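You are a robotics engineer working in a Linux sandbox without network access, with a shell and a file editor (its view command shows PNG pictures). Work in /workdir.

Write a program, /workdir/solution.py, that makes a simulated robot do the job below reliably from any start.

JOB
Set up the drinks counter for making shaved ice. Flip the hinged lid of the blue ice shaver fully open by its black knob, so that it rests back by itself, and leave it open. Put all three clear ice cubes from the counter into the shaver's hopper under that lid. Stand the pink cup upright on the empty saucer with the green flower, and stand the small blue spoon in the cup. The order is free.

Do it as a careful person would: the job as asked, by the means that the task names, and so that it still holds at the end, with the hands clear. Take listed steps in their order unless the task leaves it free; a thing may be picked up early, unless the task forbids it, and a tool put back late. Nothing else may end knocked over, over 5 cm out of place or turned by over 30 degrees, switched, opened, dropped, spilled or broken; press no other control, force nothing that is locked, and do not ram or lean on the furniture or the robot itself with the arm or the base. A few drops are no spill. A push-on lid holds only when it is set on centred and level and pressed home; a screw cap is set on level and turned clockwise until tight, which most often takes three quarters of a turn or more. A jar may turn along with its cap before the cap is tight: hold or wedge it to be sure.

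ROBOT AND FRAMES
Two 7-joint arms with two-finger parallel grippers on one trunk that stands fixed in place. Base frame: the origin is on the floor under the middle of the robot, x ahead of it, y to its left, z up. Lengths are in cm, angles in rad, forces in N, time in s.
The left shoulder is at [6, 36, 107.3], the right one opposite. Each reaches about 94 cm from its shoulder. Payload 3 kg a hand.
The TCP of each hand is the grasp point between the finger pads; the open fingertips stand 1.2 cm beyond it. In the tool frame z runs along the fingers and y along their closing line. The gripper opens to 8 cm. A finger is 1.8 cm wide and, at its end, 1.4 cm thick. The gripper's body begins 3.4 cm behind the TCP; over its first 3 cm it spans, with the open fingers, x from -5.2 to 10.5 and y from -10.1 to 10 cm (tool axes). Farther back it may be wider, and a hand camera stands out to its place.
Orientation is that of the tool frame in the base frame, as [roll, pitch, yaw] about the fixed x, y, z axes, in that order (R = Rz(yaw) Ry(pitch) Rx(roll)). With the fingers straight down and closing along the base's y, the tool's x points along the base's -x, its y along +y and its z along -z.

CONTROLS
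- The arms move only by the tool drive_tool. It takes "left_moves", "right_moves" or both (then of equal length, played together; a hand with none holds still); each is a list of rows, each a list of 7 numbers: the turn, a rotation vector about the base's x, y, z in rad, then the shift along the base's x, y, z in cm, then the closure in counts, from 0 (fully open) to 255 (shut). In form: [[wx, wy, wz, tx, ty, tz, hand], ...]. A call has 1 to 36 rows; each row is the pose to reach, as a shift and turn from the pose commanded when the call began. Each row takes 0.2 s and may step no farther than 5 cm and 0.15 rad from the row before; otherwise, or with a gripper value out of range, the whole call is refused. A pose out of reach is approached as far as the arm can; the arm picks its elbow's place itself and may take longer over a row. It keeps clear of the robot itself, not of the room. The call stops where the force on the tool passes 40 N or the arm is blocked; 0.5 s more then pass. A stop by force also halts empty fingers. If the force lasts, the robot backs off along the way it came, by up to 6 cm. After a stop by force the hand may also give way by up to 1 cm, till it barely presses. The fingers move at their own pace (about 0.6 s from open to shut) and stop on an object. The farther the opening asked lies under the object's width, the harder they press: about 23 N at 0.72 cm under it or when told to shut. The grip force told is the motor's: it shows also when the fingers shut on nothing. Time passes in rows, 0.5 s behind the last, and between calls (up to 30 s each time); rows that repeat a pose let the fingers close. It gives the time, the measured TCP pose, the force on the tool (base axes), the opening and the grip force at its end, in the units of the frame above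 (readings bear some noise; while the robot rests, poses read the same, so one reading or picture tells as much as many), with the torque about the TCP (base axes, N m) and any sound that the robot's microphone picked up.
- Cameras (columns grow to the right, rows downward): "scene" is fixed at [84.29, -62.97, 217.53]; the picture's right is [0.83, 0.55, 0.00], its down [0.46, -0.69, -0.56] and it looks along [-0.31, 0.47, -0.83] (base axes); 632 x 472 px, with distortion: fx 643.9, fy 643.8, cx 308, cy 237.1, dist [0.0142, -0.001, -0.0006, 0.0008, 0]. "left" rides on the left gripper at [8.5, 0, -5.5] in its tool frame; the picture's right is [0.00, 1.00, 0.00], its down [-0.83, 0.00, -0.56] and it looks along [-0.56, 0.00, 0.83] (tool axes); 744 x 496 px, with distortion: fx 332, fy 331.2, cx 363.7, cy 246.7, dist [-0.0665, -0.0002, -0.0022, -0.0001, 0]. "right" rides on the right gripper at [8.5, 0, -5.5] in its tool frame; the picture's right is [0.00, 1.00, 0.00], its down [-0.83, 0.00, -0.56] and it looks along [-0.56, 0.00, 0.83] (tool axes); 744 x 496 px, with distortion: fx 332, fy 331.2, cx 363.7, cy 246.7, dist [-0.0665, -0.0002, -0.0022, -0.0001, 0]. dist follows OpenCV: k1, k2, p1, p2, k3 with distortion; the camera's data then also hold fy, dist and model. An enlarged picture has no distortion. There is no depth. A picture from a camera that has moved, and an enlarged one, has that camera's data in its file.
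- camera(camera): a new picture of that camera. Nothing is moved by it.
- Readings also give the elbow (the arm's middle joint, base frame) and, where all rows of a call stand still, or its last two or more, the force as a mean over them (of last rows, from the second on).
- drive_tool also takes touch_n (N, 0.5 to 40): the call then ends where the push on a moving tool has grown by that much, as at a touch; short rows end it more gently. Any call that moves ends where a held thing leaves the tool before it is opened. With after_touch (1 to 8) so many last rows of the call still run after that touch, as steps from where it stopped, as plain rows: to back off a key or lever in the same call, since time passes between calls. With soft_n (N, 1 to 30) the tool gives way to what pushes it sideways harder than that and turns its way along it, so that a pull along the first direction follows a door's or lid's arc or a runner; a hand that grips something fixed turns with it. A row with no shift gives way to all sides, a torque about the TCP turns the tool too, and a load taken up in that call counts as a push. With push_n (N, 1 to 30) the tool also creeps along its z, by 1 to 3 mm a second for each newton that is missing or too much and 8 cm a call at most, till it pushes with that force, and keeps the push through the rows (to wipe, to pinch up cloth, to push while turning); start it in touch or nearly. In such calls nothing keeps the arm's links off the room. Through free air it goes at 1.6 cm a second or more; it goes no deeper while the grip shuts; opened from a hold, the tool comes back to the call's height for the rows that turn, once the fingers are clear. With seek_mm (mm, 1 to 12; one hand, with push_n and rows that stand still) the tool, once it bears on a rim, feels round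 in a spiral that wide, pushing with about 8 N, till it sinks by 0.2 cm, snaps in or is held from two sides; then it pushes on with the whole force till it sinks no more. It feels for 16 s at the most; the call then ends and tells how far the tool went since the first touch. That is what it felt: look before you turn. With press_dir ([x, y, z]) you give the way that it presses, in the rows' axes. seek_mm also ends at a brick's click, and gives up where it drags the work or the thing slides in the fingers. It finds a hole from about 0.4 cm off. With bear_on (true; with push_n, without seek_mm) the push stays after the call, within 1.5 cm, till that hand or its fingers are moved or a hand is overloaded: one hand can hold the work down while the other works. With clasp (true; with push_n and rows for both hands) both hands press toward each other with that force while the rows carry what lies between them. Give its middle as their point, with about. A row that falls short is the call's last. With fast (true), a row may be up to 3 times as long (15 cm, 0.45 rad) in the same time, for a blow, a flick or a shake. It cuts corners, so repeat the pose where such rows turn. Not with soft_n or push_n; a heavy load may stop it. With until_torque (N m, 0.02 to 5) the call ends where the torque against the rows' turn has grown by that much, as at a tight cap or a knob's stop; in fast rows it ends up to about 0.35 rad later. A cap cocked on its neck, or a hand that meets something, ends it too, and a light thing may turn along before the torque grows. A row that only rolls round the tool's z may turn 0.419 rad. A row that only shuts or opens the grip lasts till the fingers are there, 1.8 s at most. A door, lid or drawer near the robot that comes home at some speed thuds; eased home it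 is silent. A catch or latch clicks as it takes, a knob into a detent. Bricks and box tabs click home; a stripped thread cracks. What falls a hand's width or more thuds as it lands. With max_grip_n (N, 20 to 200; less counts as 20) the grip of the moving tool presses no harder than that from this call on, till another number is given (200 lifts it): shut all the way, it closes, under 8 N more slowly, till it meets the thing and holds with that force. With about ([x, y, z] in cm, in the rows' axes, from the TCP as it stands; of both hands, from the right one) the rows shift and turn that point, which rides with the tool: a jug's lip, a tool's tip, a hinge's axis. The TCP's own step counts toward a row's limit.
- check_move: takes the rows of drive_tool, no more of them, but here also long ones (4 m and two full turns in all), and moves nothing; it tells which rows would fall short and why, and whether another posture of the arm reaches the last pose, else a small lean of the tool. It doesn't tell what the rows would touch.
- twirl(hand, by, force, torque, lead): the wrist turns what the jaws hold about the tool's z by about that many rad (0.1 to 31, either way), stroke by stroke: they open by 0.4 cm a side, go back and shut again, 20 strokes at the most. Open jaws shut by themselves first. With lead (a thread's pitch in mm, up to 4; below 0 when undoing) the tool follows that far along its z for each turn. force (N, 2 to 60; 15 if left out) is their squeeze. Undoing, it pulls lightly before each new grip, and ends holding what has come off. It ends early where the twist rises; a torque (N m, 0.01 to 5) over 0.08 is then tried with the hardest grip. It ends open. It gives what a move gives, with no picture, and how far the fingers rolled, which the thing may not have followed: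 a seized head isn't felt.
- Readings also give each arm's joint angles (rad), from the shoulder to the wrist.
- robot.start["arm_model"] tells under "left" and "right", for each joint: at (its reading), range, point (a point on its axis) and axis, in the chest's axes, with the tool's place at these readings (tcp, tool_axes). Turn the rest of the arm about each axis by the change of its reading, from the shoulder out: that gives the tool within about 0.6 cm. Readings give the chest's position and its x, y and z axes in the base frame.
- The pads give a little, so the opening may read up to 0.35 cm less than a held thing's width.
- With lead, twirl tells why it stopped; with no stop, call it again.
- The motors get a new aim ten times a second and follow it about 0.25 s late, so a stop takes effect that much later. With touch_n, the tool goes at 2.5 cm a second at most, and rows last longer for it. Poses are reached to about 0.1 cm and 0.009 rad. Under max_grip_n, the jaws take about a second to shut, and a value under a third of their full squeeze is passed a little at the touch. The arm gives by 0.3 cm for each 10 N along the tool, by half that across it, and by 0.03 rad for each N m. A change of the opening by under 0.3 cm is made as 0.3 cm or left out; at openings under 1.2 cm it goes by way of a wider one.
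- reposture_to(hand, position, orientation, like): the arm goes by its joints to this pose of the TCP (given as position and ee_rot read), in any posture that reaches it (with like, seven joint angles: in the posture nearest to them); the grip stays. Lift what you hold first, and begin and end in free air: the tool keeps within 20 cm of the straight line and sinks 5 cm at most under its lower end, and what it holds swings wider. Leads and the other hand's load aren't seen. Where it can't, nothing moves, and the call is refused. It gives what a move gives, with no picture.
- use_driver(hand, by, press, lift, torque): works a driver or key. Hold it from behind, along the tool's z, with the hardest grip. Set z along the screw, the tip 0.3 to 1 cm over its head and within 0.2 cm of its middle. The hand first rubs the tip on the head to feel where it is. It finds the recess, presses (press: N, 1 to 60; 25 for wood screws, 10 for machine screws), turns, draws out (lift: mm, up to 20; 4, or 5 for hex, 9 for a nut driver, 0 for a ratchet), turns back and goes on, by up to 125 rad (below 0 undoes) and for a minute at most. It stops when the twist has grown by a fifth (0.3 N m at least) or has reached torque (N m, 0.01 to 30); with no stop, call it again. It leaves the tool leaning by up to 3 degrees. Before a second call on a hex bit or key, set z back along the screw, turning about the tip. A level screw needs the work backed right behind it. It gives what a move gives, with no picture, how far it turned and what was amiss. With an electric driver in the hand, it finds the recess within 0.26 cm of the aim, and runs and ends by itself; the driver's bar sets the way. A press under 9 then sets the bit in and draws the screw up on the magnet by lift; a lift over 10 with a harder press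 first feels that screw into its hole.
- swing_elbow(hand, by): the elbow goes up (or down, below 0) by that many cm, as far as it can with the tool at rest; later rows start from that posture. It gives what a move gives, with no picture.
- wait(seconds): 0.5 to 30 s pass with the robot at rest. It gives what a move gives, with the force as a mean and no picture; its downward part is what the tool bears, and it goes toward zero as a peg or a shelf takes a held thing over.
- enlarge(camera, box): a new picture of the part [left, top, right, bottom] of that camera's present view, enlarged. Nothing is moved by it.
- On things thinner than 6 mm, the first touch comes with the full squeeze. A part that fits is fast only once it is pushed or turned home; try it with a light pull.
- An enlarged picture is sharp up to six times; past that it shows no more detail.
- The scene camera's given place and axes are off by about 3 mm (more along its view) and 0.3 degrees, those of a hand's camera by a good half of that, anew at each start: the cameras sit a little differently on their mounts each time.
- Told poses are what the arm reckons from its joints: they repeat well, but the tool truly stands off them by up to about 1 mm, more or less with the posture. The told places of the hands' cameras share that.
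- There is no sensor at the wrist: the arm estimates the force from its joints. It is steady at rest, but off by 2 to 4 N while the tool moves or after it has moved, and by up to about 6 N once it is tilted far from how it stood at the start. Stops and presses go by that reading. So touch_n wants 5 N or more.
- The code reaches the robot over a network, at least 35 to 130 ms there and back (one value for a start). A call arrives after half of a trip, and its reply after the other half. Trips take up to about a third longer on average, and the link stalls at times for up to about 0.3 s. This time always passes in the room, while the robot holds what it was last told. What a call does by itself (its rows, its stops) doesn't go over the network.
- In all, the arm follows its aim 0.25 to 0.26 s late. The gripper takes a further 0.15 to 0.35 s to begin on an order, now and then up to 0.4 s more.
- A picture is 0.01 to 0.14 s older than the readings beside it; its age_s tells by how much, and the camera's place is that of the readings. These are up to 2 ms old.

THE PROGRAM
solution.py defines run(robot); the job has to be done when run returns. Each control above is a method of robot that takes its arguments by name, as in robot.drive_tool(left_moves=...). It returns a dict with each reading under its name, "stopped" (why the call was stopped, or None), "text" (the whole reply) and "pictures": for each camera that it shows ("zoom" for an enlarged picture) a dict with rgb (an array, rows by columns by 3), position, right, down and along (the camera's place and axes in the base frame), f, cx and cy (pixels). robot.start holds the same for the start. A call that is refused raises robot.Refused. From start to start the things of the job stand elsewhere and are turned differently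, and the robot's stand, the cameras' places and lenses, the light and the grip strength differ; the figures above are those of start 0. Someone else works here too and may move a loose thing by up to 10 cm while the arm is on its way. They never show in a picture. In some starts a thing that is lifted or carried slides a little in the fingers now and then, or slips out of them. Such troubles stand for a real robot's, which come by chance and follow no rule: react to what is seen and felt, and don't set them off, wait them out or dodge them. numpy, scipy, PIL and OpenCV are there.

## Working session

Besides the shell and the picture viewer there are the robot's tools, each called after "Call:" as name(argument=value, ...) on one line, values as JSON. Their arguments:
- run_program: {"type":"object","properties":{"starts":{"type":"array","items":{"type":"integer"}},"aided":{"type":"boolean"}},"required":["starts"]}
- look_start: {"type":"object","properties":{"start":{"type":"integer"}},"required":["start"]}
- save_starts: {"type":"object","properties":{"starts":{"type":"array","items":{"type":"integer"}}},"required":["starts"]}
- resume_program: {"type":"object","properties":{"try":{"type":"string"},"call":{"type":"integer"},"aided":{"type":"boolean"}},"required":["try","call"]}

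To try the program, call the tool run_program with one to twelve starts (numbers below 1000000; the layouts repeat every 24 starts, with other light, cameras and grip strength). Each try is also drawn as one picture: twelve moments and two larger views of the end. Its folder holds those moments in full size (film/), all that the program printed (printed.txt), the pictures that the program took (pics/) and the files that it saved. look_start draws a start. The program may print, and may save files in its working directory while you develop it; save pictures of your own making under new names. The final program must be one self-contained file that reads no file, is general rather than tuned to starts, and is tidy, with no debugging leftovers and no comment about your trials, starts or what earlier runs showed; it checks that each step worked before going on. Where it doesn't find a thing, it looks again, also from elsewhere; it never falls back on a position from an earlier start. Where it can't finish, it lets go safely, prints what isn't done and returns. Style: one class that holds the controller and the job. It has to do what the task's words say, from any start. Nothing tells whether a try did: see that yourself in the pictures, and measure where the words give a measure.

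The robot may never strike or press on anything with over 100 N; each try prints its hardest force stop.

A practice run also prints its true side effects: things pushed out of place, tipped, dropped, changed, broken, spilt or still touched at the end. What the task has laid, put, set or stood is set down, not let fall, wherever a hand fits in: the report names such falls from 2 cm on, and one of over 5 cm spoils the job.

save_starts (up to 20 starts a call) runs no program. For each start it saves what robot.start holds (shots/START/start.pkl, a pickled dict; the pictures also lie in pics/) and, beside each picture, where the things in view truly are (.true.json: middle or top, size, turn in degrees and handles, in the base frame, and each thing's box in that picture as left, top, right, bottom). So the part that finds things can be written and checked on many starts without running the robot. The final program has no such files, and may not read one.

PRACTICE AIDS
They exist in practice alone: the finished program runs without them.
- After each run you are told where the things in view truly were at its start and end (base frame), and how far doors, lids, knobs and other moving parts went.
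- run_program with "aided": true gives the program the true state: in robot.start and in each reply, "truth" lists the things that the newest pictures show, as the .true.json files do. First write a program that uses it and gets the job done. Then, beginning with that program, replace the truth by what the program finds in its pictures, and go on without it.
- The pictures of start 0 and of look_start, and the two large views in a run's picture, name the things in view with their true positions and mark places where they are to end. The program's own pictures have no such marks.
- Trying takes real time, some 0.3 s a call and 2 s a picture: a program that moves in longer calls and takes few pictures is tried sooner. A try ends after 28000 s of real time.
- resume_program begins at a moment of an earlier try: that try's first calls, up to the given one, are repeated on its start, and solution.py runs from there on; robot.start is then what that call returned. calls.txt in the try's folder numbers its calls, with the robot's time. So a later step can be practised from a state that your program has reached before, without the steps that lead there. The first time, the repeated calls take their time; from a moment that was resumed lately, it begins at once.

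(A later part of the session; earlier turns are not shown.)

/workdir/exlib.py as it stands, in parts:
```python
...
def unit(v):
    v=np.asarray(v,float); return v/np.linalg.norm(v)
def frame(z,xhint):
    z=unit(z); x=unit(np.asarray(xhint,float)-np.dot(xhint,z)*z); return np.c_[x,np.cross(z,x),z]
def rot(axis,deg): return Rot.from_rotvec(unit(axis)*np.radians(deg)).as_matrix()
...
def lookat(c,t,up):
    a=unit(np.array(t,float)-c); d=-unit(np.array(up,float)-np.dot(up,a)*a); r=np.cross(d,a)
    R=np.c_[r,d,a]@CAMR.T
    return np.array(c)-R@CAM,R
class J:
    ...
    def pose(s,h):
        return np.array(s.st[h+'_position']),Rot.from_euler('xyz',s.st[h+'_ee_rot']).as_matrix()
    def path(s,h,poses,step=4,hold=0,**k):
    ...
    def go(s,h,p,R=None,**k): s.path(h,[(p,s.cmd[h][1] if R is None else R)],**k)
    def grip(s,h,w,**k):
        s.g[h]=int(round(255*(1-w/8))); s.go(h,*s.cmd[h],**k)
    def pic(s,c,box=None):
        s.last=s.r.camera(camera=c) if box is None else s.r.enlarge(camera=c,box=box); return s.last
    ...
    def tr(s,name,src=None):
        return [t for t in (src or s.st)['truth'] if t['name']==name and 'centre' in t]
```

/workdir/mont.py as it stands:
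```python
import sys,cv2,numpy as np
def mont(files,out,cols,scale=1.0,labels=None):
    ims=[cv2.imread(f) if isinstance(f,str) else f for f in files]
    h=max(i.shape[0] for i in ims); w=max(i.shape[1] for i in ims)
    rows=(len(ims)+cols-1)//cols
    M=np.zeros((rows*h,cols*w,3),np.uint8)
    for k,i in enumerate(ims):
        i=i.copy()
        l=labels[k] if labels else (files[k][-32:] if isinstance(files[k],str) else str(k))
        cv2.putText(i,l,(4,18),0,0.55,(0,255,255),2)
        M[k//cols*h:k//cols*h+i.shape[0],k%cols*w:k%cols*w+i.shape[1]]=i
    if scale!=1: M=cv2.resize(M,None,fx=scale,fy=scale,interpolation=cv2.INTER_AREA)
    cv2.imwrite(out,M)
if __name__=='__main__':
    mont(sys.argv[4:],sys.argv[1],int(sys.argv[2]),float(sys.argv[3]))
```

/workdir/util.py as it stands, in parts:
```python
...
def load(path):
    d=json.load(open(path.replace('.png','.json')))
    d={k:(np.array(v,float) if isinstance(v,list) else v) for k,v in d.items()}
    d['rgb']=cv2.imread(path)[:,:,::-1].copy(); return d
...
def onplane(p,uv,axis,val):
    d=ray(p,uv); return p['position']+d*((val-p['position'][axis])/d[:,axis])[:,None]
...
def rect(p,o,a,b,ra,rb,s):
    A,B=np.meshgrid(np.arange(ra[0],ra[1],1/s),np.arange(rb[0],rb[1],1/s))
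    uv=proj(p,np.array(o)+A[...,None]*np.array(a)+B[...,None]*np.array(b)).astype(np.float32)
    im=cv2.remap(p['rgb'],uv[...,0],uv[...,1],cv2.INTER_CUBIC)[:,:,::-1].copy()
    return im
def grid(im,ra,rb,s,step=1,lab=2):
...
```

View /workdir/v/a.png

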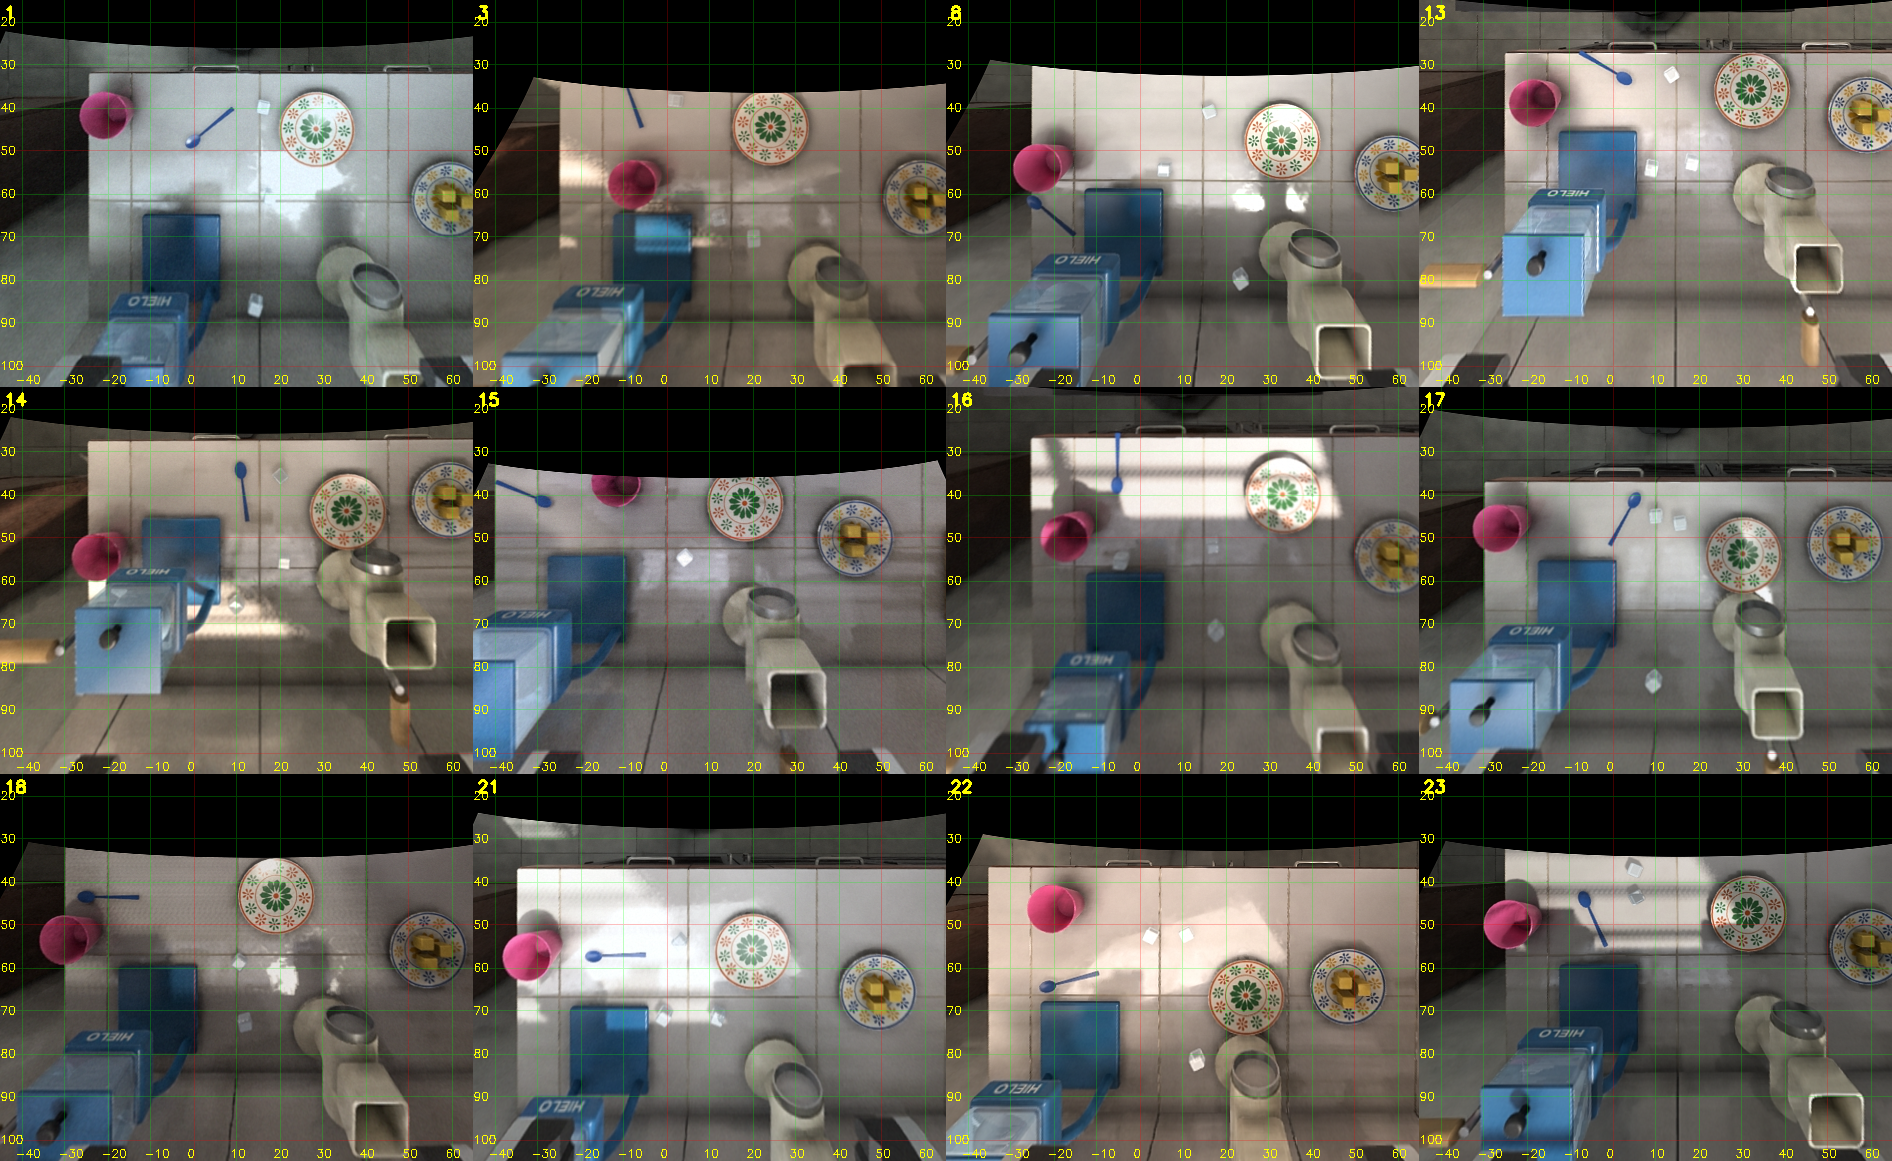

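```bash
cd /workdir; cat exlib.py > solution.py; cat >> solution.py <<'E'
def run(robot):
    j=J(robot)
    def short(src=None): print('    T',[(t['name'][:7],t['centre'],t.get('yaw'),t.get('tilt'),t.get('foot_top_z')) for t in (src or j.st)['truth'] if 'centre' in t and t['name'] in('sundae cup','enamel spoon','talavera saucer')])
    def rep(h,p,R,**k):
        t=time.time(); t0=j.st['t']; q0=j.st[h+'_joint angles']
        j.st=robot.reposture_to(hand=h,position=[float(x) for x in p],orientation=[float(x) for x in Rot.from_matrix(R).as_euler('xyz')],**k); j.cmd[h]=(np.array(p,float),R)
        print('rep',round(time.time()-t,1),'real',round(j.st['t']-t0,1),'robot',q0,j.st[h+'_joint angles'],j.st[h+'_position'],[l for l in j.st['text'].split('\n') if not l.startswith(('left_','right_','chest','t:'))])
    rep('right',[30,-48,130],D)
    rep('left',[50,12,130],rot([0,1,0],-30)@rot([0,0,1],180)@D,like=[0.4,0,0.15,1.6,0,1.2,-2.6]); j.pic('left')
    rep('left',[40,10,120],D,like=[0.4,-0.3,0.15,1.9,0,1.5,0.5])
    h='left'; cup=np.array([38.6,-23.7,90]); sau=np.array([43.7,27.3,91.3])
    j.go(h,[49.9,-3.9,104],rot([0,0,1],-20)@D); j.pic(h); j.pic(h,[130,20,610,340])
    u=unit([-0.3,1,0]); z=-np.array([0,0,1])*np.cos(0.23)-u*np.sin(0.23)
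    R=frame(z,np.cross([0,0,1],u)); g=u*4.35+[0,0,4.9]
    j.g[h]=150
    j.go(h,cup+g-z*8,R); j.pic(h); j.go(h,cup+g,R,touch_n=6); j.pic(h); short(j.last); j.grip(h,0); short()
    j.go(h,cup+g+[0,0,5],R,step=2); j.pic(h); short(j.last)
    R2=rot([0,0,1],70); j.go(h,sau+R2@g+[0,0,4],R2@R); j.pic(h); short(j.last)
    j.go('right',*lookat(np.array([40,-8,108.]),[43.7,27.3,95],[-1,0,0.3])); j.pic('right',[282,180,462,300]); short(j.last)
    j.go(h,sau+R2@g+[0,0,-1],R2@R,touch_n=5); short(); j.grip(h,3.0); short()
    j.go(h,j.cmd[h][0]-R2@z*7,step=2); j.go(h,[35,35,125],D); j.pic('right',[282,180,462,300]); short(j.last)
    j.go('right',[35,-20,125],D); j.go('right',[30,-40,130],D)
    d=np.array([np.cos(np.radians(70)),np.sin(np.radians(70)),0]); c=np.array([49.9,-3.9,90])
    ga=np.radians(25); z=-np.array([0,0,1])*np.cos(ga)+d*np.sin(ga); R=frame(z,-d); g=c-3.0*d+[0,0,1.55]-0.55*d
    j.g[h]=170
    j.go(h,g-z*10,R); j.pic(h); j.go(h,g-z*2,R); j.go(h,g+[0,0,-0.5],R,touch_n=5); j.go(h,j.pose(h)[0]+[0,0,0.1],R); j.grip(h,0); j.pic(h); short(j.last)
    j.go(h,j.cmd[h][0]+[0,0,8],R,step=2); j.pic(h); short(j.last)
    s=j.tr('enamel spoon',j.last)[0]; p,R=j.pose(h)
    tip=R.T@(np.array(s['centre'])+7.05*d-p); ax=R.T@d; print(tip,ax)
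    e=np.radians(62); hd=unit([-0.3,1,0]); dn=hd*np.cos(e)-np.array([0,0,1])*np.sin(e)
    A=frame(ax,[0,1,0]); B=frame(dn,rot([0,0,1],np.degrees(np.arctan2(hd[1],hd[0]))-70)@R[:,1]); Rn=B@A.T
    t=sau+[0,0,0.4]-hd*1.1
    j.path(h,[([40,10,115],Rn),(t-Rn@tip+[0,0,10]+hd*1,Rn)]); j.pic(h); short(j.last)
    j.go('right',*lookat(np.array([35,-22,120.]),[43.7,27.3,100],[-1,0,0.3])); j.pic('right',[282,180,462,300])
    j.go(h,t-Rn@tip+[0,0,2]+hd*0.3,Rn,step=2); j.go(h,t-Rn@tip+[0,0,-0.3],Rn,touch_n=5); j.pic('right',[282,180,462,300]); short(j.last)
    j.grip(h,2.6); short(); j.go(h,j.cmd[h][0]-Rn[:,2]*6,step=2); j.go(h,[35,30,122],D); j.pic('right',[282,180,462,300]); j.pic(h); short(j.last)
    j.st=robot.wait(seconds=5); short()
E
```

```text
(no output)
```

Call:
run_program(starts=[2], aided=true)

```text
start 2: the program ran to its end; ended at 73 s after 47 calls; force stops 0; side effects: none; picture: runs/005_start2/film.png
truly, at the start (base frame, cm): ice shaver lid middle [69.5, -8.0, 116.5], turned to -0.0 degrees (shut 0.0, open 110.0); ice cube middle [66.5, 19.6, 91.3], turned 33.0 degrees; ice shaver hopper top [69.7, -8.0, 110.4], turned -90.0 degrees; ice cube middle [37.0, 2.2, 91.3], turned -101.0 degrees; ice cube middle [56.5, 32.9, 91.3], turned -123.0 degrees; sundae cup middle [38.6, -23.7, 93.3], turned -171.0 degrees; talavera saucer middle [43.7, 27.3, 91.0], turned 7.0 degrees; enamel spoon middle [49.9, -3.9, 90.2], turned 70.0 degrees; sundae cup top [38.6, -23.7, 90.4], turned -171.0 degrees
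truly, at the end (base frame, cm): ice shaver lid middle [69.5, -8.0, 116.5], turned to -0.0 degrees (shut 0.0, open 110.0); ice cube middle [66.5, 19.6, 91.3], turned 33.0 degrees; ice shaver hopper top [69.7, -8.0, 110.4], turned -90.0 degrees; ice cube middle [37.0, 2.2, 91.3], turned -101.0 degrees; ice cube middle [56.5, 32.9, 91.3], turned -123.0 degrees; sundae cup middle [43.4, 27.6, 94.3], turned -95.0 degrees; talavera saucer middle [43.7, 27.3, 91.0], turned 7.0 degrees; enamel spoon middle [44.7, 25.5, 95.9], turned 110.0 degrees; sundae cup top [43.4, 27.6, 91.4], turned -95.0 degrees; ice shaver crank middle [69.7, -18.5, 114.4], turned to -0.0 degrees (shut 0.0, open 360.0); ice shaver middle [69.7, -8.0, 103.0], turned -90.0 degrees; cheese chunk middle [53.8, 51.4, 92.5], turned 90.0 degrees; rotary grater middle [72.1, 30.0, 102.7], turned -90.0 degrees; cheese chunk middle [58.0, 52.2, 92.5], turned 90.0 degrees; talavera saucer middle [55.6, 53.0, 91.0], turned -55.0 degrees; cheese chunk middle [55.2, 55.5, 92.5], turned 90.0 degrees
truly, parts that move: ice shaver lid turns from 0 (shut) to 110 (open) degrees: -0 at the start, -0 to -0 on the way, -0 at the end; ice shaver crank turns from 0 (shut) to 360 (open) degrees: -0 at the start, -0 to -0 on the way, -0 at the end; rotary grater crank turns from 0 (shut) to 360 (open) degrees: -0 at the start, -0 to -0 on the way, -0 at the end; fourth drinks drawer slides from 0 (shut) to 340 (open) mm: 0 at the start, 0 to 0 on the way, 0 at the end; third drinks drawer slides from 0 (shut) to 340 (open) mm: 0 at the start, 0 to 0 on the way, 0 at the end
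]
l to [48.61 -7.46 91.59] 1 None at [48.6, -7.35, 91.59] F [0.8, 1.7, -0.1] w 2.7 0.0 []
l to [48.61 -7.46 91.59] 1 None at [48.62, -7.35, 91.58] F [0.7, 0.6, -0.2] w 0.78 38.9 []
    T [('sundae ', [43.4, 27.6, 94.3], -95.0, 0, [91.0, 97.6]), ('talaver', [43.7, 27.3, 91.0], 7.0, 0, [90.0, 92.0]), ('enamel ', [49.8, -4.0, 90.2], 70.0, 0, [90.0, 90.4])]
l to [48.61 -7.46 99.59] 4 None at [48.6, -7.36, 99.65] F [0.8, 1.1, 0.2] w 0.78 39.1 []
    T [('sundae ', [43.4, 27.6, 94.3], -95.0, 0, [91.0, 97.6]), ('talaver', [43.7, 27.3, 91.0], 7.0, 0, [90.0, 92.0]), ('enamel ', [49.8, -3.9, 98.3], 70.0, 0, [98.0, 98.5])]
[-9.13  0.03  5.77] [-0.91 -0.    0.42]
l to [ 44.88  23.54 111.79] 14 None at [44.84, 23.68, 111.85] F [-1.1, 0.7, 0.0] w 0.78 38.9 []
    T [('sundae ', [43.4, 27.6, 94.3], -95.0, 0, [91.0, 97.6]), ('talaver', [43.7, 27.3, 91.0], 7.0, 0, [90.0, 92.0]), ('enamel ', [44.7, 24.1, 108.0], 106.0, 62, [101.6, 114.3]), ('talaver', [55.6, 53.0, 91.0], -55.0, 0, [90.0, 92.0])]
r to [ 40.23 -14.44 115.76] 11 None at [40.23, -14.51, 115.84] F [-1.6, -3.7, -1.1] w 8.0 0.0 []
l to [ 45.08  22.87 103.79] 5 None at [45.12, 22.99, 103.83] F [-1.9, 0.9, -0.5] w 0.78 38.7 []
l to [ 45.17  22.59 101.49] 1 None at [45.17, 22.69, 101.53] F [-0.7, 1.1, -1.4] w 0.78 38.8 []
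    T [('sundae ', [43.4, 27.4, 94.5], -95.0, 3, [90.8, 98.1]), ('talaver', [43.7, 27.3, 91.0], 7.0, 0, [90.0, 92.0]), ('enamel ', [45.0, 23.1, 97.7], 106.0, 62, [91.3, 104.0]), ('talaver', [55.6, 53.0, 91.0], -55.0, 0, [90.0, 92.0])]
l to [ 45.17  22.59 101.49] 1 None at [45.17, 22.65, 101.54] F [-0.7, 0.6, -1.0] w 2.59 0.2 []
    T [('sundae ', [43.4, 27.6, 94.3], -95.0, 0, [91.0, 97.6]), ('talaver', [43.7, 27.3, 91.0], 7.0, 0, [90.0, 92.0]), ('enamel ', [44.7, 25.5, 95.9], 110.0, 42, [91.0, 100.9]), ('talaver', [55.6, 53.0, 91.0], -55.0, 0, [90.0, 92.0])]
l to [ 44.15  26.04 106.29] 4 None at [44.11, 26.08, 106.3] F [-1.6, 1.6, -0.9] w 2.59 0.0 []
l to [ 35.  30. 122.] 15 None at [34.99, 30.03, 122.09] F [0.4, 0.0, -0.3] w 2.59 0.0 []
    T [('sundae ', [43.4, 27.6, 94.3], -95.0, 0, [91.0, 97.6]), ('talaver', [43.7, 27.3, 91.0], 7.0, 0, [90.0, 92.0]), ('enamel ', [44.7, 25.5, 95.9], 110.0, 42, [91.0, 100.9]), ('talaver', [55.6, 53.0, 91.0], -55.0, 0, [90.0, 92.0])]
    T [('sundae ', [43.4, 27.6, 94.3], -95.0, 0, [91.0, 97.6]), ('talaver', [43.7, 27.3, 91.0], 7.0, 0, [90.0, 92.0]), ('enamel ', [44.7, 25.5, 95.9], 110.0, 42, [91.0, 100.9]), ('talaver', [55.6, 53.0, 91.0], -55.0, 0, [90.0, 92.0])]
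```

```bash
cd /workdir; R=$(ls -d runs/* | tail -1); cut -c1-270 $R/printed.txt | head -34; ls $R/pics/*.png | xargs -n1 basename | tr '\n' ' '
```

```text
rep 3.4 real 2.0 robot [0.555, -0.335, 0.15, 1.419, 0.056, 2.054, 0.723] [0.03, -0.878, -0.25, 2.189, -0.194, 1.812, -0.18] [30.01, -48.03, 129.96] []
rep 7.8 real 4.7 robot [0.426, -0.335, 0.061, 1.379, 0.023, 2.096, 0.496] [0.653, -0.428, -0.052, 2.077, -0.351, 1.075, -2.44] [50.01, 12.04, 130.03] []
rep 6.7 real 4.8 robot [0.653, -0.428, -0.052, 2.077, -0.351, 1.075, -2.44] [0.162, -0.461, 0.398, 2.168, 0.176, 1.401, 0.496] [40.01, 9.96, 120.03] []
l to [ 49.9  -3.9 104. ] 6 None at [49.83, -3.89, 104.01] F [0.0, 0.6, 0.0] w 8.0 0.1 []
l to [ 36.83 -17.79 102.69] 6 None at [36.83, -17.79, 102.65] F [-0.9, 1.4, -0.9] w 3.28 0.0 []
l to [ 37.35 -19.53  94.9 ] 3 None at [37.36, -19.54, 94.92] F [-0.6, 0.1, 0.0] w 3.28 0.0 []
    T [('sundae ', [38.6, -23.7, 93.3], -171.0, 0, [90.0, 96.6]), ('talaver', [43.7, 27.3, 91.0], 7.0, 0, [90.0, 92.0]), ('enamel ', [49.9, -3.9, 90.2], 70.0, 0, [90.0, 90.4])]
l to [ 37.35 -19.53  94.9 ] 1 None at [37.39, -19.58, 95.07] F [-0.1, 1.0, 1.5] w 0.32 39.1 []
    T [('sundae ', [38.9, -23.5, 93.3], -166.0, 1, [89.9, 96.7]), ('talaver', [43.7, 27.3, 91.0], 7.0, 0, [90.0, 92.0]), ('enamel ', [49.9, -3.9, 90.2], 70.0, 0, [90.0, 90.4])]
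l to [ 37.35 -19.53  99.9 ] 3 None at [37.28, -19.55, 99.85] F [-0.6, 0.5, -0.5] w 0.3 38.6 []
    T [('sundae ', [38.8, -23.4, 98.0], -166.0, 3, [94.5, 101.6]), ('talaver', [43.7, 27.3, 91.0], 7.0, 0, [90.0, 92.0]), ('enamel ', [49.9, -3.9, 90.2], 70.0, 0, [90.0, 90.4])]
l to [ 39.36  27.55 100.2 ] 12 None at [39.32, 27.53, 100.12] F [-0.4, 0.0, -1.0] w 0.3 39.0 []
    T [('sundae ', [43.5, 27.7, 98.3], -95.0, 3, [94.7, 101.9]), ('talaver', [43.7, 27.3, 91.0], 7.0, 0, [90.0, 92.0]), ('enamel ', [49.9, -3.9, 90.2], 70.0, 0, [90.0, 90.4]), ('talaver', [55.6, 53.0, 91.0], -55.0, 0, [90.0, 92.0])]
r to [ 44.67  -0.01 103.91] 15 None at [44.62, -0.04, 103.95] F [-0.5, -3.9, 0.9] w 8.0 0.1 []
    T [('sundae ', [43.5, 27.7, 98.4], -95.0, 3, [94.8, 102.0]), ('talaver', [43.7, 27.3, 91.0], 7.0, 0, [90.0, 92.0]), ('enamel ', [49.9, -3.9, 90.2], 70.0, 0, [90.0, 90.4]), ('talaver', [55.6, 53.0, 91.0], -55.0, 0, [90.0, 92.0])]
l to [39.36 27.55 95.2 ] 2 stopped in row 2 (left hand): the force on the tool changed by as much as was asked; the commanded pose now lies on the row's line, as far along as the tool got at [39.37, 27.54, 96.25] F [-0.9, 0.4, -0.6] w 0.3 39.3 ["stopped in row 2 (left h
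    T [('sundae ', [43.5, 27.7, 94.4], -95.0, 2, [90.9, 98.0]), ('talaver', [43.7, 27.3, 91.0], 7.0, 0, [90.0, 92.0]), ('enamel ', [49.9, -3.9, 90.2], 70.0, 0, [90.0, 90.4]), ('talaver', [55.6, 53.0, 91.0], -55.0, 0, [90.0, 92.0])]
l to [39.37 27.54 96.25] 1 None at [39.36, 27.54, 96.27] F [-0.7, 0.7, -0.2] w 3.01 0.1 []
    T [('sundae ', [43.4, 27.6, 94.3], -95.0, 0, [91.0, 97.6]), ('talaver', [43.7, 27.3, 91.0], 7.0, 0, [90.0, 92.0]), ('enamel ', [49.9, -3.9, 90.2], 70.0, 0, [90.0, 90.4]), ('talaver', [55.6, 53.0, 91.0], -55.0, 0, [90.0, 92.0])]
l to [ 37.78  27.63 103.07] 4 None at [37.73, 27.63, 103.01] F [-0.3, 0.0, -0.8] w 3.01 0.1 []
l to [ 35.  35. 125.] 12 None at [34.96, 35.01, 125.02] F [-0.8, 0.4, 0.9] w 3.01 0.0 []
    T [('sundae ', [43.4, 27.6, 94.3], -95.0, 0, [91.0, 97.6]), ('talaver', [43.7, 27.3, 91.0], 7.0, 0, [90.0, 92.0]), ('enamel ', [49.9, -3.9, 90.2], 70.0, 0, [90.0, 90.4])]
r to [ 35. -20. 125.] 11 None at [35.01, -20.01, 125.04] F [1.1, 1.1, -0.8] w 8.0 0.0 []
r to [ 30. -40. 130.] 6 None at [29.96, -40.0, 130.02] F [-0.3, 1.3, 0.4] w 8.0 0.2 []
l to [ 47.24 -11.21 100.61] 14 None at [47.2, -11.23, 100.62] F [1.2, 0.0, -0.8] w 2.7 0.1 []
l to [48.4  -8.03 93.36] 2 None at [48.34, -8.01, 93.34] F [1.0, 0.4, -0.4] w 2.7 0.0 []
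l to [48.69 -7.24 91.05] 1 stopped in row 1 (left hand): the force on the tool changed by as much as was asked; the commanded pose now lies on the row's line, as far along as the tool got at [48.61, -7.46, 91.49] F [1.4, 1.5, 0.5] w 2.7 0.0 ["stopped in row 1 (left hand
l to [48.61 -7.46 91.59] 1 None at [48.6, -7.35, 91.59] F [0.8, 1.7, -0.1] w 2.7 0.0 []
l to [48.61 -7.46 91.59] 1 None at [48.62, -7.35, 91.58] F [0.7, 0.6, -0.2] w 0.78 38.9 []
    T [('sundae ', [43.4, 27.6, 94.3], -95.0, 0, [91.0, 97.6]), ('talaver', [43.7, 27.3, 91.0], 7.0, 0, [90.0, 92.0]), ('enamel ', [49.8, -4.0, 90.2], 70.0, 0, [90.0, 90.4])]
l to [48.61 -7.46 99.59] 4 None at [48.6, -7.36, 99.65] F [0.8, 1.1, 0.2] w 0.78 39.1 []
    T [('sundae ', [43.4, 27.6, 94.3], -95.0, 0, [91.0, 97.6]), ('talaver', [43.7, 27.3, 91.0], 7.0, 0, [90.0, 92.0]), ('enamel ', [49.8, -3.9, 98.3], 70.0, 0, [98.0, 98.5])]
[-9.13  0.03  5.77] [-0.91 -0.    0.42]
l to [ 44.88  23.54 111.79] 14 None at [44.84, 23.68, 111.85] F [-1.1, 0.7, 0.0] w 0.78 38.9 []
000_left.png 000_right.png 000_scene.png 004_left.png 008_left.png 009_zoom.png 011_left.png 014_left.png 017_left.png 020_left.png 022_zoom.png 029_zoom.png 034_left.png 040_left.png 042_left.png 044_left.png 047_zoom.png 050_zoom.png 055_zoom.png 056_left.png 
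```

```bash
cd /workdir; P=runs/005_start2/pics; python3 mont.py v/a.png 3 0.8 $P/004_left.png $P/009_zoom.png $P/014_left.png $P/020_left.png $P/022_zoom.png $P/042_left.png $P/044_left.png $P/050_zoom.png $P/055_zoom.png
```

```text
(no output)
```

View /workdir/v/a.png

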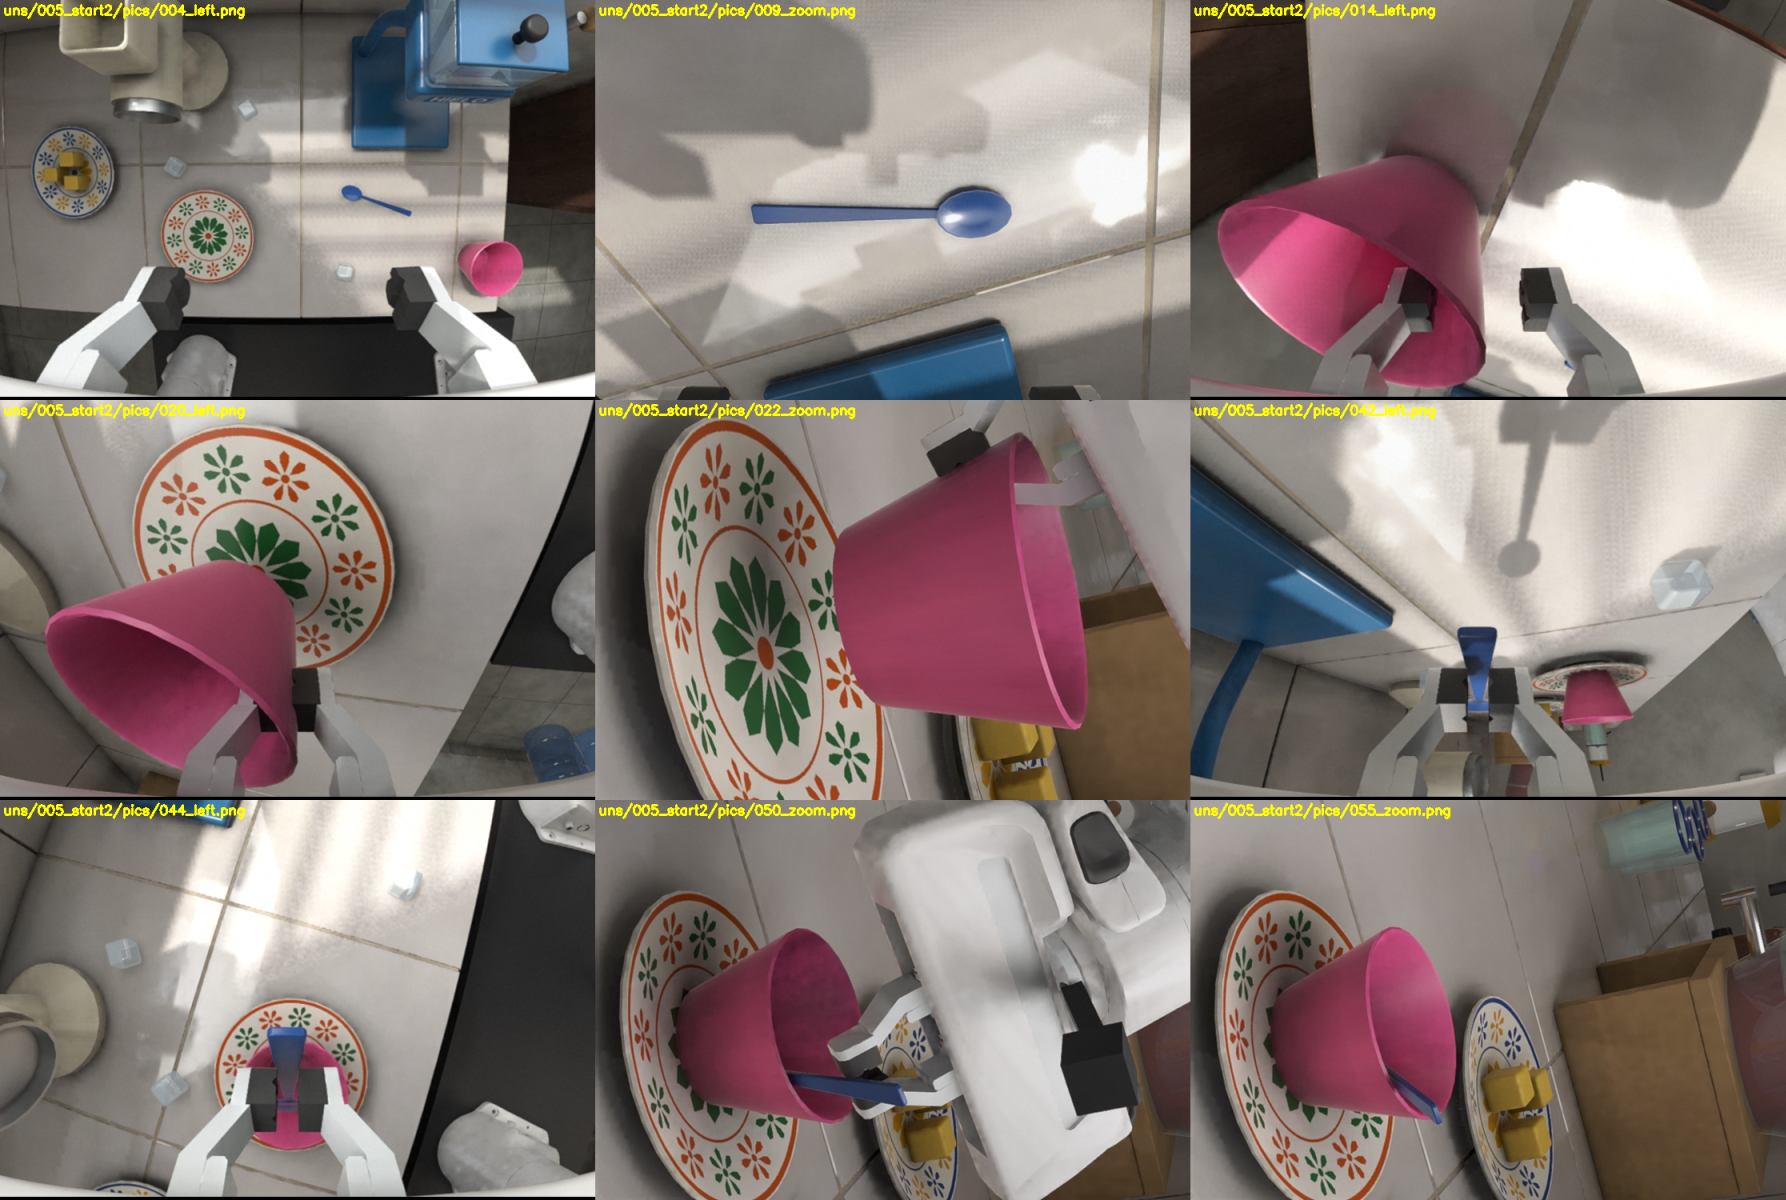

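```bash
cd /workdir; tail -14 runs/005_start2/calls.txt | tr '\n' ';'; cat > m3.py <<'E'
from util import *
from mont import mont
np.set_printoptions(precision=2,suppress=True)
P='runs/005_start2/pics/'
d=np.array([np.cos(np.radians(70)),np.sin(np.radians(70)),0]); n=np.array([-d[1],d[0],0])
a=grid(rect(load(P+'009_zoom.png'),[49.9,-3.9,90.3],d,-n,(-8,8),(-3,3),44),(-8,8),(-3,3),44,0.5,1)
b=grid(rect(load(P+'020_left.png'),[43.7,27.3,92],[0,1,0],[1,0,0],(-10,10),(-10,4),35),(-10,10),(-10,4),35,1,1)
c=grid(rect(load(P+'056_left.png'),[43.4,27.6,97.6],[0,1,0],[1,0,0],(-8,8),(-6,6),40),(-8,8),(-6,6),40,1,1)
mont([a,b,c],'v/a.png',3,0.8,labels=['']*3)
p=load('runs/003_start0/pics/031_zoom.png'); s=load('shots/0/pics/000_left.png'); r=load('shots/0/pics/000_right.png')
G=np.array([62.5,30,0])
print('hopper',onplane(p,[(988-744,574-500),(1052-744,533-500),(1166-744,556-500),(1114-744,604-500)],2,115.5)-G)
ims=[grid(rect(s,[62.5,30,z],[0,1,0],[1,0,0],(-10,10),(-12,16),20),(-10,10),(-12,16),20) for z in (90.8,105.5,115.5)]
ims.append(grid(rect(p,[62.5,30,90.8],[0,1,0],[1,0,0],(-10,10),(-12,16),20),(-10,10),(-12,16),20))
mont(ims,'v/b.png',4,labels=['90.8','105.5','115.5','90.8'])
E
python3 m3.py
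```

```text
34 51.6 s camera;35 55.0 s drive_tool;36 55.1 s camera;37 57.9 s drive_tool;38 57.9 s enlarge;39 59.5 s drive_tool;40 61.0 s drive_tool;41 61.0 s enlarge;42 62.2 s drive_tool;43 63.6 s drive_tool;44 67.2 s drive_tool;45 67.2 s enlarge;46 67.3 s camera;47 72.9 s wait;hopper [[ -5.41   3.43 115.5 ]
 [  1.02   3.53 115.5 ]
 [  0.64  -3.36 115.5 ]
 [ -5.76  -3.44 115.5 ]]
```

View /workdir/v/a.png

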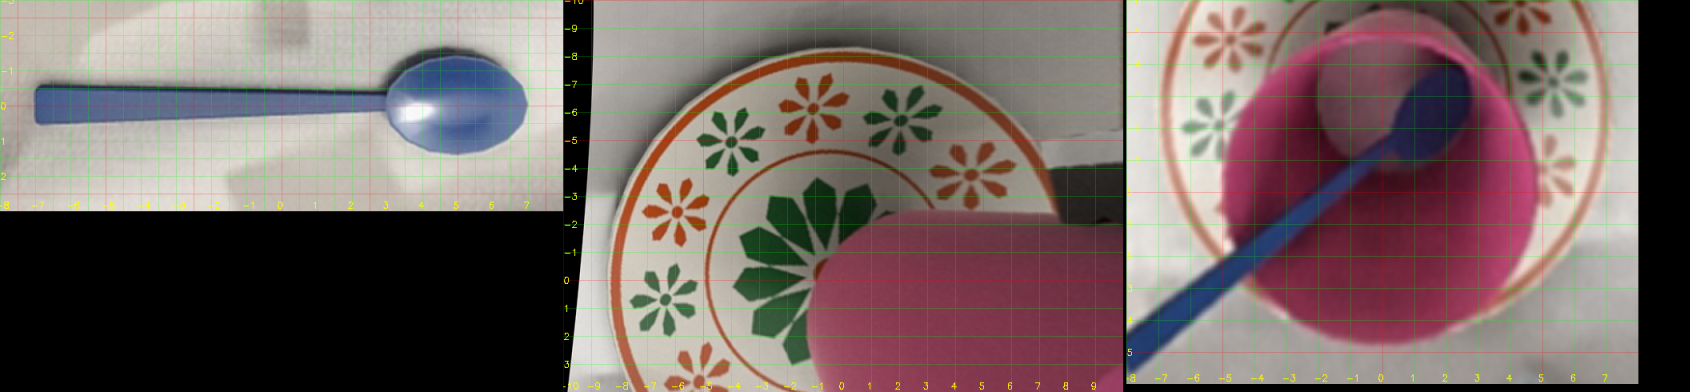

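View /workdir/v/b.png

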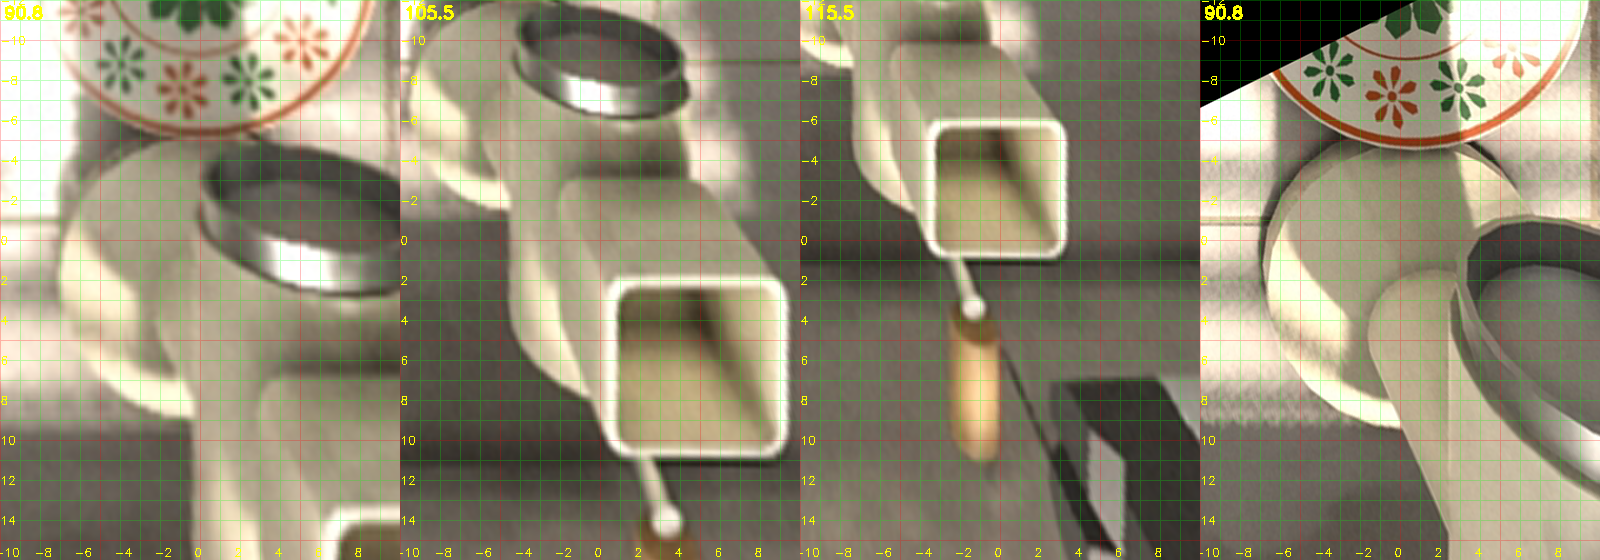

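```bash
cd /workdir; cat exlib.py > solution.py; cat >> solution.py <<'E'
def run(robot):
    robot.start.setdefault('truth',[])
    j=J(robot) if 'left_position' in robot.start else None
    h='left'; j.g[h]=255
    def short(src=None): print('    T',[(t['name'][:7],t['centre'],t.get('yaw'),t.get('tilt'),t.get('foot_top_z')) for t in (src or j.st)['truth'] if 'centre' in t and t['name'] in('sundae cup','enamel spoon')])
    j.pic('right',[282,180,462,300]); short(j.last)
    tip=np.array([-9.13,0.03,5.77]); ax=np.array([-0.906,0,0.4226]); cup=np.array([43.4,27.6,91.4]); up=np.array([0,0,1.])
    hd=unit([-0.3,1,0]); y0=j.pose(h)[1][:,1]
    for deg in (70,62,54):
        e=np.radians(deg); dn=hd*np.cos(e)-up*np.sin(e)
        Rn=frame(dn,y0)@frame(ax,[0,1,0]).T
        t=cup+hd*(6.2/np.tan(e)-4.25)+up*0.1
        j.go(h,t-Rn@tip+up*2+hd*0.5,Rn,step=2); j.go(h,t-Rn@tip,Rn,step=1); short()
        j.grip(h,2.2); short(); j.st=robot.wait(seconds=2); short()
        s=j.tr('enamel spoon')[0]
        if abs(s['tilt']-deg)<8:
            j.pic('right',[282,180,462,300]); j.grip(h,0); short()
        else: break
    j.pic('right',[282,180,462,300])
E
```

```text
(no output)
```

Call:
resume_program(try="runs/005_start2", call=37, aided=true)

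```text
start 2: the program ran to its end; ended at 64 s after 6 calls; force stops 0; side effects: none; picture: runs/006_start2/film.png
truly, at the start (base frame, cm): ice shaver lid middle [69.5, -8.0, 116.5], turned to -0.0 degrees (shut 0.0, open 110.0); ice cube middle [66.5, 19.6, 91.3], turned 33.0 degrees; ice shaver hopper top [69.7, -8.0, 110.4], turned -90.0 degrees; ice cube middle [37.0, 2.2, 91.3], turned -101.0 degrees; ice cube middle [56.5, 32.9, 91.3], turned -123.0 degrees; sundae cup middle [38.6, -23.7, 93.3], turned -171.0 degrees; talavera saucer middle [43.7, 27.3, 91.0], turned 7.0 degrees; enamel spoon middle [49.9, -3.9, 90.2], turned 70.0 degrees; sundae cup top [38.6, -23.7, 90.4], turned -171.0 degrees
truly, at the end (base frame, cm): ice shaver lid middle [69.5, -8.0, 116.5], turned to -0.0 degrees (shut 0.0, open 110.0); ice cube middle [66.5, 19.6, 91.3], turned 33.0 degrees; ice cube middle [37.0, 2.2, 91.3], turned -101.0 degrees; ice cube middle [56.5, 32.9, 91.3], turned -123.0 degrees; sundae cup middle [43.4, 27.7, 94.3], turned -95.0 degrees; talavera saucer middle [43.7, 27.3, 91.0], turned 7.0 degrees; enamel spoon middle [44.3, 25.5, 95.9], turned 109.0 degrees; sundae cup top [43.4, 27.7, 91.4], turned -95.0 degrees; rotary grater middle [72.1, 30.0, 102.7], turned -90.0 degrees; ice shaver crank middle [69.7, -18.5, 114.4], turned to -0.0 degrees (shut 0.0, open 360.0); cheese chunk middle [53.8, 51.4, 92.5], turned 90.0 degrees; cheese chunk middle [58.0, 52.2, 92.5], turned 90.0 degrees; talavera saucer middle [55.6, 53.0, 91.0], turned -55.0 degrees; ice shaver middle [69.7, -8.0, 103.0], turned -90.0 degrees; cheese chunk middle [55.2, 55.5, 92.5], turned 90.0 degrees; rotary grater crank middle [80.4, 30.0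, 110.9], turned to -0.0 degrees (shut 0.0, open 360.0)
truly, parts that move: ice shaver lid turns from 0 (shut) to 110 (open) degrees: -0 at the start, -0 to -0 on the way, -0 at the end; ice shaver crank turns from 0 (shut) to 360 (open) degrees: -0 at the start, -0 to -0 on the way, -0 at the end; rotary grater crank turns from 0 (shut) to 360 (open) degrees: -0 at the start, -0 to -0 on the way, -0 at the end; fourth drinks drawer slides from 0 (shut) to 340 (open) mm: 0 at the start, 0 to 0 on the way, 0 at the end; third drinks drawer slides from 0 (shut) to 340 (open) mm: 0 at the start, 0 to 0 on the way, 0 at the end
    T [('sundae ', [43.4, 27.6, 94.3], -95.0, 0, [91.0, 97.6]), ('enamel ', [44.7, 24.1, 108.0], 106.0, 62, [101.6, 114.3])]
l to [ 44.54  23.9  104.04] 4 None at [44.58, 23.94, 104.07] F [-1.8, 0.8, -0.5] w 0.78 38.8 []
l to [ 44.69  23.42 102.04] 3 None at [44.69, 23.43, 102.08] F [-0.8, 1.5, -1.5] w 0.78 39.4 []
    T [('sundae ', [43.4, 27.6, 94.3], -95.0, 0, [91.0, 97.6]), ('enamel ', [44.7, 23.4, 98.2], 107.0, 70, [91.5, 104.9])]
l to [ 44.69  23.42 102.04] 1 None at [44.71, 23.43, 102.05] F [-0.7, 1.3, -1.4] w 2.19 0.1 []
    T [('sundae ', [43.4, 27.7, 94.3], -95.0, 0, [91.0, 97.6]), ('enamel ', [44.3, 25.5, 95.9], 109.0, 42, [91.0, 100.9])]
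    T [('sundae ', [43.4, 27.7, 94.3], -95.0, 0, [91.0, 97.6]), ('enamel ', [44.3, 25.5, 95.9], 109.0, 42, [91.0, 100.9])]
```

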